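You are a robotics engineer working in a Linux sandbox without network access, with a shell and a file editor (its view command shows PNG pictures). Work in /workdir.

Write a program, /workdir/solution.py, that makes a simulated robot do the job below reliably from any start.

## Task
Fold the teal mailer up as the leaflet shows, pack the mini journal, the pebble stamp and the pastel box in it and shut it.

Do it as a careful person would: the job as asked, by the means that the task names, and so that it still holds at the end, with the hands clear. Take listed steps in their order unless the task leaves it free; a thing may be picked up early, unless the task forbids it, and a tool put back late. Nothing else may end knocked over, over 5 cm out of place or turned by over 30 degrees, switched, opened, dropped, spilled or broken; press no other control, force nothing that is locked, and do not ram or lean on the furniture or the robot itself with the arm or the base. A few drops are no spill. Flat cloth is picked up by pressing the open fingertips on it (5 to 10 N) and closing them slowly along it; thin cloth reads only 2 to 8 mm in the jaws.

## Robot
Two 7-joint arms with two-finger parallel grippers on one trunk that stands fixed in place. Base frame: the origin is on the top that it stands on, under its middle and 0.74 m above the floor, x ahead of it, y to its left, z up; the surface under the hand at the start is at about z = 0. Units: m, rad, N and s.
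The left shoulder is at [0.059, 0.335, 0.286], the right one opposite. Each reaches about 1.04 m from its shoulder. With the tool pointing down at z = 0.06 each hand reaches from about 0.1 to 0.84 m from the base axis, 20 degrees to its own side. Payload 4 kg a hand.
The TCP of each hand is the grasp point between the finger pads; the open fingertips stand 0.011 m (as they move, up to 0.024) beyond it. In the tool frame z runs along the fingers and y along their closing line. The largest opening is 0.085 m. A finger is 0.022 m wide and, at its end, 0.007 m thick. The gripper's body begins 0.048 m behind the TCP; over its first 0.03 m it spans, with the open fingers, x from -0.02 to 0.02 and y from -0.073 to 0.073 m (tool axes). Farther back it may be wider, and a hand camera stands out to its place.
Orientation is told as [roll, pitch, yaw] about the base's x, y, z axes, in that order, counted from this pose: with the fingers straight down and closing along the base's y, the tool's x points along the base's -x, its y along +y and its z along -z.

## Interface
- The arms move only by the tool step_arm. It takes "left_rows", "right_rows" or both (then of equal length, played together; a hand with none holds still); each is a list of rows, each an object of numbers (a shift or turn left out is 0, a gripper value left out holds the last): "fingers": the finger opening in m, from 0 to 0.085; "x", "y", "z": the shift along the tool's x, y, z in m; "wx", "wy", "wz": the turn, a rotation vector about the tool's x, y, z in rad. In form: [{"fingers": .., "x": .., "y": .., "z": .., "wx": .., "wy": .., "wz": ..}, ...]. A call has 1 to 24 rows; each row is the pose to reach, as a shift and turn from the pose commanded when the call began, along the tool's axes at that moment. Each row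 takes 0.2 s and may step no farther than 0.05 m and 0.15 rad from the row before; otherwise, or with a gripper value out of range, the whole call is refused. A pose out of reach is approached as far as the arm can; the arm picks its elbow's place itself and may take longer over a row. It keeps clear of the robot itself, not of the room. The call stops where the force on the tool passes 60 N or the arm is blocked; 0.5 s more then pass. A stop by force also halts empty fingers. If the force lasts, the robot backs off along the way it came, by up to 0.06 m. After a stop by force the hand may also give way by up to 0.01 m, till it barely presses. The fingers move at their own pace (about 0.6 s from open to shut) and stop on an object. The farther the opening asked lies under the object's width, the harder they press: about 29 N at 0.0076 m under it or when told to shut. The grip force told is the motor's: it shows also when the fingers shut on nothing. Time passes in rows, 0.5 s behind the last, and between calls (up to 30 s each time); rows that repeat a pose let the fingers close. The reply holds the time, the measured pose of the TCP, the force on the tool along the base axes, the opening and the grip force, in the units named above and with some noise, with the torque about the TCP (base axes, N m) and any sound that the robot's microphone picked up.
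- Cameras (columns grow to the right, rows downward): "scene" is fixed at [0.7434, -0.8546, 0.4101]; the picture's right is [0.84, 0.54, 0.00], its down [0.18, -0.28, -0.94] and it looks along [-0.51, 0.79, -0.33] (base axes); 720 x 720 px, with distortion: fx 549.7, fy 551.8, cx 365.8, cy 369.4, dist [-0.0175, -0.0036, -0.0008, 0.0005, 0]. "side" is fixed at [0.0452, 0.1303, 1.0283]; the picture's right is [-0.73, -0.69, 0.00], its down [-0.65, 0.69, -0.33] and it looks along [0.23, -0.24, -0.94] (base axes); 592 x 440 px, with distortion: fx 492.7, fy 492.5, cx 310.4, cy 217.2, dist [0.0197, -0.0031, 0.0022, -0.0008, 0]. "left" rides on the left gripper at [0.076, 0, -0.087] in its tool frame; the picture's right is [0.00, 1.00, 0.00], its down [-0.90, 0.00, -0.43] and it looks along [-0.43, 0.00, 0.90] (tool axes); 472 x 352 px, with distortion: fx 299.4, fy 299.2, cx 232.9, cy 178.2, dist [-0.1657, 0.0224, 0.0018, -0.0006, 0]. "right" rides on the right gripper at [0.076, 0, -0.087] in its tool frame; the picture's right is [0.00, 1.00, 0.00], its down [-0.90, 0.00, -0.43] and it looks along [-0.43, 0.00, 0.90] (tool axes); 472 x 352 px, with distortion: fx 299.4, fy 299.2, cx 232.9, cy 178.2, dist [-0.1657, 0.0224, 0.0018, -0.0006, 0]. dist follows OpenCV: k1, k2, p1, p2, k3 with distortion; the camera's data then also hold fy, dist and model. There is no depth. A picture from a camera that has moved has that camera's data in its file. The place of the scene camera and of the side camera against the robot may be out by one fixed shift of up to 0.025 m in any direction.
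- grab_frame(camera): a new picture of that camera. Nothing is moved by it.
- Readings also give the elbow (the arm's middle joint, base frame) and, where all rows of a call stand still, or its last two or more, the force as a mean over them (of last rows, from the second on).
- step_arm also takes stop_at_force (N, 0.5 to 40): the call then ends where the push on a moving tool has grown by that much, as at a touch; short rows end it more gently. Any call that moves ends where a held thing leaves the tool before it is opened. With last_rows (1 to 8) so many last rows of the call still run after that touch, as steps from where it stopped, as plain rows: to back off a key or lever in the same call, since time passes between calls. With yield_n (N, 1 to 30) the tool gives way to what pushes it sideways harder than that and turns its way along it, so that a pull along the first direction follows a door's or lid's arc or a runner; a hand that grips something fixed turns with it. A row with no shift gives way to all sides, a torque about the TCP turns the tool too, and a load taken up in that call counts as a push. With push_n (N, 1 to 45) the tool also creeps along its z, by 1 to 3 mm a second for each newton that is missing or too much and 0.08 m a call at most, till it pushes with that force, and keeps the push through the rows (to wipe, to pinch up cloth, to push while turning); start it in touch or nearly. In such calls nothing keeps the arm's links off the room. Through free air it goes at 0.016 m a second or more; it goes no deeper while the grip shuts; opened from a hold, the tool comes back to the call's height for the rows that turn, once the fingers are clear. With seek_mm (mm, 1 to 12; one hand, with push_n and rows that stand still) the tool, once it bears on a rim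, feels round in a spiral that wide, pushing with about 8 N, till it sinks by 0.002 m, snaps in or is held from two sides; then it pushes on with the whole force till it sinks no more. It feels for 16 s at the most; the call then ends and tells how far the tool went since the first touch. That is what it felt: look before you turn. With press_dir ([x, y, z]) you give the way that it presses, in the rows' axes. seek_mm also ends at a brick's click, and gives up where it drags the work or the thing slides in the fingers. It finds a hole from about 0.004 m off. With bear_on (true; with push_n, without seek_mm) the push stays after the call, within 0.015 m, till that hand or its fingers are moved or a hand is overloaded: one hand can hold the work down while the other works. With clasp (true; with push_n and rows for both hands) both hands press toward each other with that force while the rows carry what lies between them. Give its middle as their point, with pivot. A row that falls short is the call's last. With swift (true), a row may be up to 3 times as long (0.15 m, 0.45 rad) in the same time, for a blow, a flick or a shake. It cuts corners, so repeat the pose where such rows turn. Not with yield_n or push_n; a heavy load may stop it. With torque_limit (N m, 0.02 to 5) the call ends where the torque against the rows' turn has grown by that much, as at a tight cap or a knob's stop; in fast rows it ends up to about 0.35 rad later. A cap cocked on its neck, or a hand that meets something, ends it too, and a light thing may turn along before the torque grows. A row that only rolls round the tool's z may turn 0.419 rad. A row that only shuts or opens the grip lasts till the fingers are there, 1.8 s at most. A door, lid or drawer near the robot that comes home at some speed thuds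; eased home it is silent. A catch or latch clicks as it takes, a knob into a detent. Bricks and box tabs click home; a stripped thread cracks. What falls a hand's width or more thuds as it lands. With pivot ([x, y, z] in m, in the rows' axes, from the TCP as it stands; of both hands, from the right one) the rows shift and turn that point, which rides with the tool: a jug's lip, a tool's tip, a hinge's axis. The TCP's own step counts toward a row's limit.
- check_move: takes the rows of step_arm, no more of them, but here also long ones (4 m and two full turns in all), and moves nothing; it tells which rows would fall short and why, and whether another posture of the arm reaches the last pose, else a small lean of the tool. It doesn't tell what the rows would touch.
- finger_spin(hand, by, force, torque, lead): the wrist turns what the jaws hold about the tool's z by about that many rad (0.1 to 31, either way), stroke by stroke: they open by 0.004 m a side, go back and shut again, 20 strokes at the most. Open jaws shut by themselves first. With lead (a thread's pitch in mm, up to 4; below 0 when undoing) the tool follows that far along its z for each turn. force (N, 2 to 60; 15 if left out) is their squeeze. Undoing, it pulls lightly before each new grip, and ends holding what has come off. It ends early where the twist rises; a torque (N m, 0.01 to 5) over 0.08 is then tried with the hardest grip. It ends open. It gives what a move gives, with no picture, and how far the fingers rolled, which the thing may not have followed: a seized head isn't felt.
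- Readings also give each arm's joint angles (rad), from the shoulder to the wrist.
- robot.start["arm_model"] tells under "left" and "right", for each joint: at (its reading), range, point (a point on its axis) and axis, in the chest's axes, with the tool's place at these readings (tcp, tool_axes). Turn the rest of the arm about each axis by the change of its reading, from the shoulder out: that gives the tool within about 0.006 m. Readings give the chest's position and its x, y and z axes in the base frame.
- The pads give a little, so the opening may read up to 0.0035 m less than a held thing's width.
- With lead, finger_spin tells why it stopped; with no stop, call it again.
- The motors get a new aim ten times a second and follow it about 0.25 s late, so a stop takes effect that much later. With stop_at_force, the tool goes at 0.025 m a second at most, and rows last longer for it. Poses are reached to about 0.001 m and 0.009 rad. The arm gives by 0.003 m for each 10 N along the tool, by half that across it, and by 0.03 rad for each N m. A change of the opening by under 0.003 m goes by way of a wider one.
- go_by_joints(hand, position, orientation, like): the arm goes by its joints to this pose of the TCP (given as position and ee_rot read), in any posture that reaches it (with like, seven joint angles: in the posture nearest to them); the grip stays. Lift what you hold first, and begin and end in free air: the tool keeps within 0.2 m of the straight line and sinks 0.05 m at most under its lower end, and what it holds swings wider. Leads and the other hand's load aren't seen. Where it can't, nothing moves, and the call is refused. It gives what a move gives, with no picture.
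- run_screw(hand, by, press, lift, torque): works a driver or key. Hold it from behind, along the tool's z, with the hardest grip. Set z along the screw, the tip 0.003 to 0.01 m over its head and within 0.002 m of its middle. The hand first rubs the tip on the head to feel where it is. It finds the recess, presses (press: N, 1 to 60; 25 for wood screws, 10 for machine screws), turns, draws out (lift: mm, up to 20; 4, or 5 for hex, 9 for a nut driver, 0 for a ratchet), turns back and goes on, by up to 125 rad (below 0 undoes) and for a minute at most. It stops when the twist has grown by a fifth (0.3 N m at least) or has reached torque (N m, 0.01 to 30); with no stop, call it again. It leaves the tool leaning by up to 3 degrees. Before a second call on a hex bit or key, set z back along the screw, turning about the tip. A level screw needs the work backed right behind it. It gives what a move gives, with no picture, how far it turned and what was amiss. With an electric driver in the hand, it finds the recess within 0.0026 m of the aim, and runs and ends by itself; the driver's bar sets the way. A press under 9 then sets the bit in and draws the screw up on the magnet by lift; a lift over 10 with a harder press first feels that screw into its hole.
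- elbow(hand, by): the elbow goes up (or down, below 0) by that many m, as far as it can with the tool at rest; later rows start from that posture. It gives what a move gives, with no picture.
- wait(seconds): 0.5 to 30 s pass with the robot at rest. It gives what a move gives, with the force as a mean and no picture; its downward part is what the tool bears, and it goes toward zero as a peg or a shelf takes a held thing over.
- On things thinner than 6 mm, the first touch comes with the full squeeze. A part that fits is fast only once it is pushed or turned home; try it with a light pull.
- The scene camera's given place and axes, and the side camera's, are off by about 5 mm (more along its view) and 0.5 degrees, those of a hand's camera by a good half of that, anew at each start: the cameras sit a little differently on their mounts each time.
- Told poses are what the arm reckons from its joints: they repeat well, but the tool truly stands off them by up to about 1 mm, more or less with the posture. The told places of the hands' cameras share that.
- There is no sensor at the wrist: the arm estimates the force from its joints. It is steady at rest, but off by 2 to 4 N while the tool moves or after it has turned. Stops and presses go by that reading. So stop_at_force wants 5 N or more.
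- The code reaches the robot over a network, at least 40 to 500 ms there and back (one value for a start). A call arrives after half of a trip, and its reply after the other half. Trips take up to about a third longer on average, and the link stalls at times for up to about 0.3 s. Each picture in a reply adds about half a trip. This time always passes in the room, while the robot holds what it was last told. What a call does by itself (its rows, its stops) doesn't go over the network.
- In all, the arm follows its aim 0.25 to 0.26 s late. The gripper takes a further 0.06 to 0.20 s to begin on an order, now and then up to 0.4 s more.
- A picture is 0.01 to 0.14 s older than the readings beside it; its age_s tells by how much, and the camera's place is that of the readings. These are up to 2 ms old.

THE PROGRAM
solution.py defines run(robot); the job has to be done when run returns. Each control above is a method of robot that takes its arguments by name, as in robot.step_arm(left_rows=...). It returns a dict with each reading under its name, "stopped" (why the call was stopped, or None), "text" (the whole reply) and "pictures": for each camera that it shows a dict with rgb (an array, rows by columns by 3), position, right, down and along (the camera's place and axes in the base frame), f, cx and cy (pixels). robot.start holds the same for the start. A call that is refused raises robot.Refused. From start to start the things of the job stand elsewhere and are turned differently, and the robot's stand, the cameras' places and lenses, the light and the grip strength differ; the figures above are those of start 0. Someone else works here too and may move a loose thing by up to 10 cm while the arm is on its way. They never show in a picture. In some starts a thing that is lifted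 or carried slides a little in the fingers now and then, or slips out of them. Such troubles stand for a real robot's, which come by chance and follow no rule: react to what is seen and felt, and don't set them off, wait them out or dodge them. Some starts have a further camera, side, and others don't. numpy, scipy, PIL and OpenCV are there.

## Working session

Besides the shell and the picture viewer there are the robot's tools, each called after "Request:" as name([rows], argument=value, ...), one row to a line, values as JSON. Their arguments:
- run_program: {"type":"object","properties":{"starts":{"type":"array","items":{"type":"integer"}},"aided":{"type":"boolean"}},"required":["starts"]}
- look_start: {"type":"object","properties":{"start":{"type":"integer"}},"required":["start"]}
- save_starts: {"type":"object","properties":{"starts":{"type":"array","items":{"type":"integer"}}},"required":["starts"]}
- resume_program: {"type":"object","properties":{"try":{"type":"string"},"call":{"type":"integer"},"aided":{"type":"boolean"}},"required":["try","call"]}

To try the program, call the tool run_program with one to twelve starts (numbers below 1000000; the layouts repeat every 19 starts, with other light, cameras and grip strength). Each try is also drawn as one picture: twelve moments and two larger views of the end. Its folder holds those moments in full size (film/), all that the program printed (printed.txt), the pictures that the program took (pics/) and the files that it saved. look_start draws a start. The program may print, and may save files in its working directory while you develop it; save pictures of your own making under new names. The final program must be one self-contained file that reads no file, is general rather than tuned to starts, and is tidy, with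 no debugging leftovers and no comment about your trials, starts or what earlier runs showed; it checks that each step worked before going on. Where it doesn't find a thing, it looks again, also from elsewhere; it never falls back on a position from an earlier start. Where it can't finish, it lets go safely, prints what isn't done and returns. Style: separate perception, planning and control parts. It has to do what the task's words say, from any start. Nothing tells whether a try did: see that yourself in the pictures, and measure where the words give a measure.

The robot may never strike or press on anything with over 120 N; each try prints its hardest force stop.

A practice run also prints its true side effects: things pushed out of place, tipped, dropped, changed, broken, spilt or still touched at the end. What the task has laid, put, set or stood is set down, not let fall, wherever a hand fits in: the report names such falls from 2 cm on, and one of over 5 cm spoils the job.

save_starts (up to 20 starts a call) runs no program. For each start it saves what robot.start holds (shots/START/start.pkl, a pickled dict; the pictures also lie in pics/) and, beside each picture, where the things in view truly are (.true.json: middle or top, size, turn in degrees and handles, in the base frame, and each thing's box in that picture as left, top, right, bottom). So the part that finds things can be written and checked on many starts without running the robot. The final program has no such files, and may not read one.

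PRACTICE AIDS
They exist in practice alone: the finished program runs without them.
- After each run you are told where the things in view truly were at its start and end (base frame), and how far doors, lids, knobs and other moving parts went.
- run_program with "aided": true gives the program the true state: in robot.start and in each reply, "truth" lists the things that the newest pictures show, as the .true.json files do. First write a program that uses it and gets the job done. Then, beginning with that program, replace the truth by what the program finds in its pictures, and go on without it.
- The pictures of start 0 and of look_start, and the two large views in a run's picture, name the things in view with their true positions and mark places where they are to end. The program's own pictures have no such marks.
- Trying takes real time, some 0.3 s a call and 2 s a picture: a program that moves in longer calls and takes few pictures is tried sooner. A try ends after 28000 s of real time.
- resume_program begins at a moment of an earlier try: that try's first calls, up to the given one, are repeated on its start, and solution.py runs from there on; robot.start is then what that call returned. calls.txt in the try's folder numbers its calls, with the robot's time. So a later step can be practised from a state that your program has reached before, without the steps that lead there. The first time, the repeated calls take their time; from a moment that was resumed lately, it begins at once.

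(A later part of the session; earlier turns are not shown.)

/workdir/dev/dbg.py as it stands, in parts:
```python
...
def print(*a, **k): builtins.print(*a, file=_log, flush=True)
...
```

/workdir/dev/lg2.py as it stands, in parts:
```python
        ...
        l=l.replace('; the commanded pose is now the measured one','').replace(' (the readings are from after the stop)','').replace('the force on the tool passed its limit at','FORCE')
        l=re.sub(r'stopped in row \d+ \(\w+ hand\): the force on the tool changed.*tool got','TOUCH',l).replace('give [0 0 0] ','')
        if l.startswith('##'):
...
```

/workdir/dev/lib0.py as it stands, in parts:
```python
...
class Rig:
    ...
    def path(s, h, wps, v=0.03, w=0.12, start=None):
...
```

```bash
cd /workdir && cat dev/dbg.py dev/res.py; ls dev tmp/*.py | tr '\n' ' '; cat dev/mont.py; ls -d runs/0[23][0-9]* | tr '\n' ' '
```

```text
# ---- dev only
import builtins, os, time, pickle, traceback
_log = open('log.txt', 'w'); T0 = time.time()
def print(*a, **k): builtins.print(*a, file=_log, flush=True)
np.set_printoptions(suppress=True, precision=3, linewidth=200)
def start_no():
    m = re.search(r'start(\d+)', os.getcwd()); return int(m.group(1)) if m else -1
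def short(n): return {'lid':'lid','tuck flap':'tuck','front wall':'front','back wall':'back'}.get(n) or ''.join(w[0] for w in n.split())
def extra(text): return [l[:170] for l in text.split('\n') if not l.startswith(('left_', 'right_', 'chest', 'time')) and 'allow' not in l and 'stops so far' not in l and l.strip()]
class Truth:
    def __init__(s, rig):
        s.rig = rig; s.fresh = set(); s.folds = {}; s.place = None; s.things = {}; s.old = {}; s.n = 0; s.oldp = np.zeros(3); s.tilt = 0; s.take(rig.robot.start)
    def take(s, r):
        t = r.get('truth')
        if not t: return
        T = {x['name']: x for x in (t['things'] if isinstance(t, dict) else t)}; s.things.update(T)
        for k, x in T.items():
            if 'now' in x and k.startswith('teal mailer '): s.folds[k[12:]] = x['now']; s.fresh.add(k[12:])
        if 'teal mailer' not in T: return
        m = T['teal mailer']; s.tilt = m.get('tilt'); A = []; Bp = []
        for k, q in {'front wall': .0565, 'back wall': -.0565, 'right outer wall': .0982j, 'left outer wall': -.0982j}.items():
            x = T.get('teal mailer ' + k)
            if x: A.append(q); Bp.append(complex(*x['pivot'][:2]))
        if m['size'][2] < .005: A.append(0); Bp.append(complex(*m['centre'][:2]))
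        if len(A) < 2: return
        A = np.array(A); Bp = np.array(Bp); th = np.angle(((Bp - Bp.mean()) * (A - A.mean()).conj()).sum()); c = Bp.mean() - A.mean() * np.exp(1j * th)
        s.place = np.array([c.real, c.imag, th])
    def look(s, cams=('side', 'scene'), tag=''):
        for c in cams:
            try: r = s.rig.robot.grab_frame(camera=c)
            except s.rig.robot.Refused: continue
            s.take(r); p = r['pictures'][c]
            d = np.append(s.place[:2], .06) - p['position']; z = d @ p['along']; u = (p['cx'] + p['f'] * (d @ p['right']) / z, p['cy'] + p['f'] * (d @ p['down']) / z); w = int(p['f'] * .46 / z)
            im = cv2.resize(cv2.getRectSubPix(np.ascontiguousarray(p['rgb']), (w, w), tuple(map(float, u))), (360, 360), interpolation=cv2.INTER_CUBIC)
            cv2.imwrite('%s%03d_%s.jpg' % (c[:2], s.n, tag), im[:, :, ::-1])
        s.n += 1
    def points(s): return to_world(s.place, card_points(s.folds))
    def news(s):
        ch = {k: v for k, v in s.folds.items() if abs(v - s.old.get(k, 0)) > 1.4}; s.old.update(ch); out = ' '.join('%s=%.0f' % (short(k), v) for k, v in ch.items())
        if np.abs((s.place - s.oldp) * [1, 1, .1]).max() > .0015: s.oldp = s.place; out += ' BOX %.0f %.0f %.1f' % (*s.place[:2] * 1000, np.degrees(s.place[2]))
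        return out + (' tilt%s' % s.tilt if s.tilt else '')
class Counter:
    def __init__(s, robot): s.r = robot; s.n = 0; s.start = dict(robot.start); s.start.setdefault('pictures', {}); s.start.setdefault('arm_model', ARM_MODEL); s.Refused = robot.Refused
    def __getattr__(s, k):
        def f(**a):
            out = getattr(s.r, k)(**a); s.n += 1; return out
        return f
def status(rig, T, hand, tag):
    R = frame_of(T.place)[1]
    print(' %-5s' % tag, 'n%d t%.0f' % (rig.robot.n, rig.reading['time']), 'give', (R.T @ rig.give(hand) * 1000).round().astype(int), 'F', (R.T @ rig.reading[hand + '_force']).round().astype(int), 'w%.0f' % (rig.opening(hand) * 1000), T.news(), *extra(rig.heard.replace('time:', '\ntime:'))); rig.heard = ''
def marked(rig, T, hand, keys):
    part = []
    for k in keys:
        part.append(k)
        if k.mark or k is keys[-1]:
            rig.play(hand, part); part = []; T.look(tag=k.mark or 'end'); status(rig, T, hand, k.mark or 'end')
class FakeRoom:
    def __init__(s, place): s.o, s.R = frame_of(place)
    def clearance(s, b):
        q = (b - s.o) @ s.R; d = np.maximum(np.abs(q - [-.49, 0, 0]) - [.08, .23, .26], 0)
        return np.minimum(norm(d), q[..., 0] + .6).astype(np.float32)
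ARM_MODEL = {'left': {'at': [-0.09407, 0.5962, -0.7456, 1.44443, 0.41068, 1.25856, 2.45446], 'range': [[-3.05433, 3.05433], [-2.19911, 2.19911], [-3.05433, 3.05433], [0.03491, 2.53073], [-3.05433, 3.05433], [-2.04204, 2.04204], [-3.05433, 3.05433]], 'point': [[0.06, 0.33, -0.1283], [0.0595, 0.3354, 0.0], [0.1765, 0.3528, 0.1741], [0.291, 0.3589, 0.3506], [0.4409, 0.2274, 0.2895], [0.5185, 0.163, 0.2572], [0.5186, 0.1625, 0.0897]], 'axis': [[0.0, 0.0, -1.0], [-0.094, 0.9956, 0.0], [0.559, 0.0528, 0.8275], [0.4899, 0.7842, -0.3809], [0.7341, -0.6067, -0.305], [0.6369, 0.7709, -0.0007], [0.0014, -0.002, -1.0]], 'slides': [False, False, False, False, False, False, False], 'tcp': [0.5188, 0.1623, -0.0523], 'tool_axes': [[-1.0, 0.0033, -0.0014], [0.0033, 1.0, -0.002], [0.0014, -0.002, -1.0]]}, 'right': {'at': [-0.22148, 0.30229, -0.80983, 1.59418, 0.22305, 1.33989, 2.52514], 'range': [[-3.05433, 3.05433], [-2.19911, 2.19911], [-3.05433, 3.05433], [0.03491, 2.53073], [-3.05433, 3.05433], [-2.04204, 2.04204], [-3.05433, 3.05433]], 'point': [[0.06, -0.33, -0.1283], [0.0588, -0.3352, 0.0], [0.1185, -0.3552, 0.2009], [0.1763, -0.3637, 0.4031], [0.3385, -0.2411, 0.357], [0.4225, -0.1812, 0.3329], [0.4226, -0.1809, 0.1655]], 'axis': [[0.0, 0.0, 1.0], [0.2196, 0.9756, 0.0], [-0.2904, 0.0654, -0.9547], [-0.523, 0.8246, 0.2156], [-0.7943, -0.5633, 0.2276], [-0.5784, 0.8157, 0.0002], [-0.0009, -0.0009, 1.0]], 'slides': [False, False, False, False, False, False, False], 'tcp': [0.4227, -0.1808, 0.0234], 'tool_axes': [[-1.0, -0.0003, -0.0009], [-0.0003, 1.0, 0.0009], [0.0009, 0.0009, -1.0]]}}
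ARM_MODEL = STATE['start']['arm_model']
def resumed(robot):
    job = Job(robot); d = dict(STATE['room']); mounts = d.pop('mounts'); room = Room.__new__(Room)
    for k, v in d.items(): setattr(room, k, None if v is None else np.array(v))
    room.front = getattr(room, 'front', room.high[0] + .015)
    solid = np.arange(60) * CELL < room.heights[..., None]; solid[0, 0, 0] = True
    room.distances = np.float32(ndimage.distance_transform_edt(~solid) - ndimage.distance_transform_edt(solid)) * CELL
    job.world.room = job.planner.room = room; job.world.expected = STATE['expected']; job.world.mailer = Mailer(np.array(STATE['place']), STATE['folds'], 0.0005)
    job.eyes.fixed = [c for c in ('scene', 'side') if c in mounts]; job.eyes.mounts = {c: np.array(mounts[c]) for c in (*job.eyes.fixed, *HANDS)}
    return job
def go_on(job):
    steps = [s for s in folding_steps() if s.name not in STATE['done']]; n = STATE['nsteps']
    for number in range(min(n, len(steps))): job.persist(job.fold, steps[number:])
    if n > len(steps): job.pack_all()
    if n > len(steps) + 3: job.shut(); job.hands.withdraw()
def run(robot):
    try: go_on(resumed(robot)); JOB.head('end'); JOB.eyes.look('scene'); JOB.rig.aided and print(JOB.rig.T.news(), JOB.items())
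    except Exception: print(traceback.format_exc()[-900:])
tmp/c1.py tmp/c2.py tmp/d1.py tmp/e.py tmp/f1.py tmp/f2.py tmp/f3.py tmp/f4.py tmp/f5.py tmp/p1.py tmp/p2.py tmp/q.py tmp/roll.py tmp/s1.py tmp/s2.py tmp/s3.py tmp/s4.py tmp/s5.py tmp/s6.py tmp/s7.py tmp/t1.py tmp/ta.py tmp/tab.py tmp/v1.py tmp/v2.py tmp/v3.py tmp/v4.py tmp/x.py  dev: NOTES.md arm.py calllog.py dbg.py e1.py e2.py e3.py e4.py e5.py e6.py e7.py e8.py e9.py ed.py ev.py fake.py lg lg2.py lib0.py mass.py mk mkres.py mont.py off.py rec.py res.py rooms.pkl rooms.py rowlog.py rp.py st.py synth.py ut.py x0.py x1.py x_iron.py import sys,glob,pickle,numpy as np
from PIL import Image, ImageDraw
# usage: mont.py out cols scale files...
out,cols,sc=sys.argv[1],int(sys.argv[2]),float(sys.argv[3]); ims=[]
for f in sys.argv[4:]:
    im=Image.fromarray(pickle.load(open(f,'rb'))['pic']['rgb']) if f.endswith('pkl') else Image.open(f).convert('RGB')
    im=im.resize((int(im.width*sc),int(im.height*sc)),Image.LANCZOS); ImageDraw.Draw(im).text((3,3),f[-28:],fill=(255,0,0)); ims.append(im)
W=max(i.width for i in ims);H=max(i.height for i in ims)
M=Image.new('RGB',(W*cols,H*((len(ims)+cols-1)//cols)))
for i,im in enumerate(ims): M.paste(im,(W*(i%cols),H*(i//cols)))
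M.save(out)
runs/020_start14 runs/021_start21 runs/021_start28 runs/021_start33 runs/021_start36 runs/022_start121 runs/022_start141 runs/022_start162 runs/022_start182 runs/022_start202 runs/022_start222 runs/022_start244 runs/022_start265 runs/022_start38 runs/022_start58 runs/022_start79 runs/022_start99 runs/023_start121 runs/024_start121 runs/025_start244 runs/026_start244 runs/027_start244 runs/028_start290 runs/028_start310 runs/028_start319 runs/028_start342 runs/028_start363 runs/028_start383 runs/028_start403 runs/028_start426 runs/028_start446 runs/028_start466 runs/028_start486 runs/028_start506 runs/029_start310 runs/030_start310 runs/031_start310 runs/032_start310 runs/033_start533 runs/033_start553 runs/033_start573 runs/033_start593 runs/033_start614 runs/033_start634 runs/033_start655 runs/033_start675 runs/033_start696 runs/033_start716 runs/033_start738 runs/033_start759 
```

```bash
cd /workdir && for d in runs/022_* runs/028_* runs/029* runs/03[012]*; do echo -n "${d:5} "; python3 dev/lg2.py $d 2>/dev/null | grep -E "^#(crease) back" | sed 's/<[^>]*>//g; s/SLIDE from [^]]*]//; s/SLID to [^]]*]/SLID/; s/#crease back wall//; s/stopped in//g; s/BOX [-0-9.]* [-0-9.]* [-0-9.]*//g' | cut -c1-130 | head -1; done; ls runs/031_start310 | tr '\n' ' '; cat tmp/x.py
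```

```text
022_start121  c119 m13l H38/11 . w0  row 10 (right hand): FORCE 60 N Attempt 1 failed:  row 10 (right hand): FORCE 60 N 
022_start141  c122 m29l  H27/11  . w0  row 8 (right hand): FORCE 60 N Attempt 1 failed:  row 8 (right hand): FORCE 60 N 
022_start162  c124 m19r H15/11  . w0  row 22 (right hand): FORCE 60 N Attempt 1 failed:  row 22 (right hand): FORCE 60 N 
022_start182  c132 m30r H25/11 lbe=-42 back=90 lid=-40 tuck=18  VT89 
022_start202  c106 m-62r  back=43  SLID t271 m30r H33/11 . w0  row 21 (right hand): FORCE 65 N Attempt 1 failed:  row 21 (right hand): FORCE 65
022_start222  c111 m17l H32/11 back=90 lid=-40 lbe=-43 tuck=16 VT90 
022_start244  c110 m16l H32/11 tuck=16 rbe=-41 lid=-39 back=89 VT87 
022_start265  c206 m20l H30/11 back=89 rbe=-42 lid=-40 tuck=17 VT90 
022_start38  c112 m29l H23/11 back=90 lid=-40 lbe=-42 tuck=17 VT89 
022_start58  c128 m3r  SLID t322 m3r H26/11  . w0  row 22 (left hand): FORCE 60 N Attempt 1 failed:  row 22 (left hand): FORCE 60 N 
022_start79  c121 m30r H26/11 lbe=-42 back=90 lid=-39 tuck=17 VT88 
022_start99  c125 m13l H38/11 tuck=17 lid=-34 back=91 rbe=-42 VT88 
028_start290  c169 m29l H35/10  P39/21 -1  back=87 lbe=-25 lid=-34 tuck=17 VT88 
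028_start310  c162 m20l H37/12  P8/0 -184  row 11 (right hand): FORCE 60 N H34/10 Attempt 1 failed:  row 11 (right hand): FORCE 60 N 
028_start319  c164 m29r H36/13  P30/17 -0 lbe=-43 back=90 lid=-40 tuck=17 VT89 
028_start342  c155 m29l H37/10  P26/18 -0 back=90 lid=-40 lbe=-42 tuck=17 VT88 
028_start363  c159 m25r H38/22 P36/12 -4 tuck=16 back=92 lid=-34 lbe=-44  VT92 
028_start383  c172 m20l H36/18 P36/11 -5 lbe=-44 back=92 lid=-34 tuck=16 VT90 
028_start403  c179 m16l H35/11 P25/17 -0 rbe=-42 tuck=17 lid=-33 back=91 VT90 
028_start426  c163 m29l H38/15   P30/18 -0 back=90 lid=-41 lbe=-43 tuck=18 VT89 
028_start446  c169 m29r H38/17 P34/17 -0 lbe=-44 back=91 lid=-41 tuck=17  VT90 
028_start466  c164 m17r H36/24  P36/13 -2 back=92 lid=-34 tuck=17 lbe=-44 VT91 
028_start486  c160 m29r H36/14 P27/18 -0 back=90 lid=-40 lbe=-43 tuck=16 VT90 
028_start506  c150 m-65r  back=43  SLID t378 m30r H36/14 P6/0 -51  row 24 (right hand): FORCE 62 N H35/15 Attempt 1 failed:  row 24 (right hand
029_start310 030_start310 031_start310 032_start310  c25 m23l H35/12  P29/16 -0 lid=-34 rbe=-42 back=91 VT90 
calls.txt film film.png log.txt pics printed.txt rec00.pkl rec01.pkl sc000_old190_110.jpg sc001_old189_80.jpg sc002_old188_50.jpg sc003_old185_14.jpg sc004_old160_14.jpg sc005_old130_14.jpg sc006_old110_14.jpg sc007_old100_16.jpg sc008_old90_18.jpg sc009_old.jpg sc010_hi195_125.jpg sc011_hi150_138.jpg sc012_hi115_163.jpg sc013_hi65_183.jpg sc014_hi12_190.jpg sc015_hi10_150.jpg sc016_hi6_52.jpg sc017_hi.jpg solution.py def go_on(job):
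    step=[s for s in folding_steps() if s.name=='crease the back wall'][0]; rig=job.rig; T=rig.T
    m,holder,worker=job.rate(step); job.approach(holder,worker); job.hands.hold(holder); job.eyes.refit(job.eyes.look(),{})
    n=[k is worker.keys for k in step.strokes].index(True); along,sway=list(itertools.product((45,-45),(0,-15,15)))[n]; print(along,sway,worker.hand)
    e=Edge(-X,HALF_DEPTH,along,sway,1)
    def run(name,pts):
        print(name); done=[]
        try:
            for p in pts:
                rig.play(worker.hand,job.placed([e.at(*p)])); done.append(p); T.look(('scene',),'%s%d_%d'%(name,*p[:2])); status(rig,T,worker.hand,'%d,%d'%p[:2]); print('      hold',norm(rig.force(holder.hand)).round())
                if norm(rig.force(worker.hand))>20: break
        except Setback as s: print(s)
        rig.play(worker.hand,job.placed([e.at(*p) for p in done[::-1]])); T.look(('scene',),name); status(rig,T,worker.hand,'out')
    K=job.placed([e.at(190, 110), e.at(185, 14), e.at(110, 14, 10), e.at(45, 28, 20), e.at(23, 45, 20)])
    try: rig.play(worker.hand,K)
    except Setback as s: print(s)
    T.look(('scene','side'),'jam'); status(rig,T,worker.hand,'old'); rig.play(worker.hand,K[1::-1]); job.hands.let_go(); job.eyes.track({}, ['back wall'])
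    job.fold([step])
```

```bash
cd /workdir && for d in 022_start121 022_start141 028_start310; do echo -n "$d "; python3 dev/lg2.py runs/$d | grep -E "^#raise back" | sed 's/<[^>]*>//g' | cut -c1-200; done; for d in 022_start162 022_start202 022_start58 028_start506 033_start533; do echo $d; python3 dev/lg2.py runs/$d | grep -E "^#(raise|crease) back" | sed 's/<[^>]*>//g; s/SLIDE from [^]]*]//; s/SLID to [^]]*]/SLID/; s/#crease back wall//; s/stopped in//g; s/Attempt.*//' | cut -c1-200; done; python3 dev/lg2.py runs/033_start533 | tail -n +8 | cut -c1-250; python3 dev/mont.py tmp/m.png 6 0.75 runs/031_start310/sc0*.jpg
```

```text
022_start121 #raise back wall c85 m-8l SLIDE from [0.258 -0.431 -2.042] BOX 308 -346 -121.2 SLID to [0.307 -0.345 -2.115] t220 m29l H34/11 back=45 tuck=20 VT47 
022_start141 #raise back wall c101 m29l H30/11 back=44 tuck=21 VT47 
028_start310 #raise back wall c139 m29l H35/12 tuck=17 back=45 VT47 
022_start162
#raise back wall c102 m30r H17/11 BOX 277 -421 147.7 tuck=19 back=48 VT49 
 c124 m19r H15/11 BOX 279 -424 148.8 . w0  row 22 (right hand): FORCE 60 N 
 c142 tuck=16 rbe=-17 lid=-19 back=103 lbe=-17 BOX 264 -416 152.2 VT104 
022_start202
#raise back wall c84 m29l H16/12 BOX 391 382 -26.3 tuck=19 back=45 VT46 
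 c106 m-62r  back=43 BOX 382 212 10.2 SLID t271 m30r H33/11 . w0  row 21 (right hand): FORCE 65 N 
 c139  front=52 tuck=-20 lid=73 back=26 BOX 462 230 21.0 L L  VF52 m30r  H29/11  BOX 466 230 20.1 tilt21 lbe=-5 lid=-6 back=76 BOX 489 236 10.5 L L rbe=-5 VF75 
 c187 m30r H14/4  BOX 492 236 10.2 tilt25 back=70 BOX 516 238 10.0 L L VF70 
 c220 m30r H6/0  tilt16 .[-1 0 1] w0 heard: thud, thud  tilt46 L  tilt46 L  tilt46 L  tilt46 L 
 c264 m30r  tilt46  tilt46 L  tilt46 L  tilt46 L  tilt46 L 
022_start58
#raise back wall c88 m-31l  BOX 19 -126 14.2 SLID t275 m5r H26/11 back=47 tuck=18 VT48 
 c128 m3r  SLID t322 m3r H26/11  . w0  row 22 (left hand): FORCE 60 N 
 c145 front=45 back=102 rbe=-21 lbe=-17 lid=-19 rlw=-10 BOX 34 -126 23.1 VT103 
028_start506
#raise back wall c124 m29l H36/27 BOX 391 383 -26.1 tuck=19 back=46 VT46 
 c150 m-65r  back=43 BOX 360 231 9.1 SLID t378 m30r H36/14 P6/0 -51  row 24 (right hand): FORCE 62 N H35/15 
 c189  tuck=-19 lid=78 back=27 BOX 420 247 23.3 L L VF27 m30r  H35/16  P25/17 -0 lbe=-42 lid=-11 back=95 VT95 
033_start533
#raise back wall c137 m-30l  BOX -25 -246 44.2 SLID t420 m8r H36/18 back=45 tuck=20 BOX -26 -249 43.7 VT45 
 c182 m10r H36/18  P5/0 -61  row 24 (left hand): FORCE 60 N H35/16 
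 c206 back=50 lid=-2 tuck=12 BOX -12 -242 36.0 L L lbe=-3 llw=-10 VF49 m1r  SLID t552 m1r H35/17  P34/9 -9 front=38 back=89 lid=-34 rbe=-39 tuck=8 BOX -23 -246 23.9 VT86 
#crease front wall c256 m-15l SLIDE from [-0.022 -0.247 0.422] SLID to [-0.022 -0.247 0.422] t620 m-15l Attempt 1 failed: no room to crease the front wall 
#crease front wall c256 m-15l SLIDE from [-0.022 -0.247 0.422] SLID to [-0.022 -0.247 0.422] t620 m-15l Attempt 2 failed: no room to crease the front wall 
#crease front wall c256 m-15l SLIDE from [-0.022 -0.247 0.422] lfe=-2 back=83 BOX -65 -248 46.6 SLID to [-0.065 -0.249 0.814] t688 m-2l H35/12 P12/7 -0 front=96 rfe=-41 lfe=-48 VT95 
#fold right front ear c305 m-28r SLIDE from [-0.065 -0.249 0.809] <0.02 -0.5 -1.8 0.1 lfe:-27/-48> front=90 back=81 lid=-37 BOX 27 -178 10.0 SLID to [0.027 -0.18 0.176] t819 m-1000N Attempt 1 failed: no room to fold the right front ear 
#fold right front ear c328 m-1000N SLIDE from [0.027 -0.18 0.176] <0.02 -1.3 -2.3 -0.3 lfe:-26/-48> rbe=-38 BOX 144 -201 -29.3 SLID to [0.144 -0.202 -0.51 ] t858 m-46r Attempt 2 failed: no room to fold the right front ear 
#fold right front ear c346 m-46r SLIDE from [0.144 -0.202 -0.51 ] SLID to [0.144 -0.202 -0.51 ] t862 m-46r Attempt 3 failed: no room to fold the right front ear 
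#fold right front ear c346 m-46r SLIDE from [0.144 -0.202 -0.51 ] <0.02 0.3 -0.1 0.2 rfe:-1/-41> <0.02 0.6 -0.2 0.3 rfe:-2/-41> rbe=-33 BOX 146 -108 -19.1 SLID to [0.147 -0.109 -0.327] t922 m-36r Attempt 4 failed: no room to fold the right front ear 
#fold right front ear c363 m-36r SLIDE from [0.147 -0.109 -0.327] <0.01 -0.1 0. 0.3 rfe:-2/-41> <0.02 1. 0.3 0.3 rfe:-2/-41> BOX 128 -132 -29.3 SLID to [0.129 -0.132 -0.507] t974 m-23r Attempt 5 failed: no room to fold the right front ear Stopped (to
#end c382 
```

View /workdir/tmp/m.png

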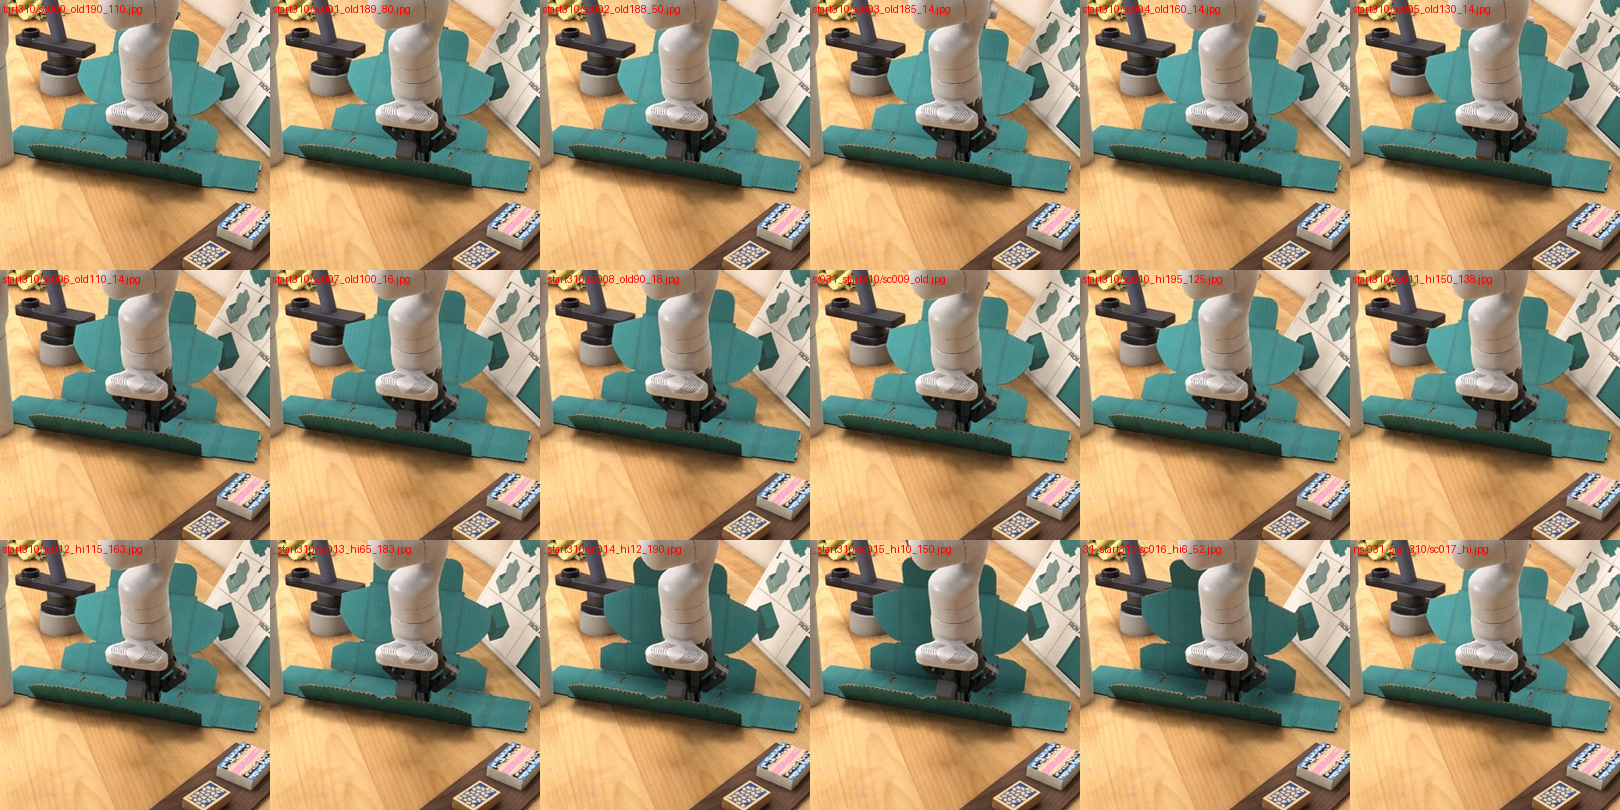

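```bash
cd /workdir && cat > tmp/g.py <<'E'
import numpy as np
def pol(r,a): return r*np.array([np.cos(np.radians(a)),np.sin(np.radians(a))])
def prof(a): return np.interp(a,[0,70,72,100,125,160,175,300],[0,2,9,12,27,27,33,33])
def card(b,t): h=pol(173,b); return np.array([pol(r,b) for r in np.linspace(20,173,40)]+[h+pol(r,b+t) for r in np.linspace(0,56,15)])
def gaps(p,tilt,b,t):
    u=pol(1,90-tilt); n=pol(1,180-tilt); c=card(b,t)-p; a=c@u; return a,np.where(a>=0,c@n-prof(a)-1.5,99)
def run(path,b0,t):
    out=[]
    for A,B in zip(path,path[1:]):
        for s in np.linspace(0,1,7)[1:]:
            o,z,tilt=np.array(A)*(1-s)+np.array(B)*s; b=b0
            while gaps([o,z],tilt,b,t)[1].min()<0: b+=.25
            a,g=gaps([o,z],tilt,b,t)
            if b>b0: out.append('%d:%d/%d'%(b,a[-1],g[-1]))
    print(b0,t,*out)
print('old'); run([(185,14,0),(110,14,10),(45,28,20),(23,45,20)],45,18)
for b in(35,42,47): run([(185,8,0),(140,5,20),(58,50,20),(23,47,20)],b,18)
for b in(35,42,47): run([(185,8,0),(130,5,25),(52,48,25),(23,47,20)],b,18)
E
python3 tmp/g.py
```

```text
old
45 18 47:163/0 50:169/0 53:175/0 55:179/0 57:182/0 59:183/0 60:183/0 62:184/0 64:184/3 66:184/6 68:184/10 70:183/12 71:181/13 73:179/14 74:176/15 75:174/16 77:172/17
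35 18 41:153/0 41:152/0 40:151/0 40:150/0 39:150/0 39:150/0 43:155/0 47:158/0 51:160/0 56:161/2 61:161/5 65:160/9 67:162/9 69:164/10 71:166/12 73:168/13 75:169/15 76:170/16
42 18 43:155/0 47:158/0 51:160/0 56:161/2 61:161/5 65:160/9 67:162/9 69:164/10 71:166/12 73:168/13 75:169/15 76:170/16
47 18 47:158/0 51:160/0 56:161/2 61:161/5 65:160/9 67:162/9 69:164/10 71:166/12 73:168/13 75:169/15 76:170/16
35 18 41:153/0 40:151/0 40:150/0 39:149/0 39:149/0 38:150/0 42:154/0 46:158/0 50:160/2 55:162/4 59:162/6 63:161/10 66:163/11 68:165/11 70:166/13 72:168/14 74:169/16 76:170/16
42 18 42:154/0 46:158/0 50:160/2 55:162/4 59:162/6 63:161/10 66:163/11 68:165/11 70:166/13 72:168/14 74:169/16 76:170/16
47 18 50:160/2 55:162/4 59:162/6 63:161/10 66:163/11 68:165/11 70:166/13 72:168/14 74:169/16 76:170/16
```

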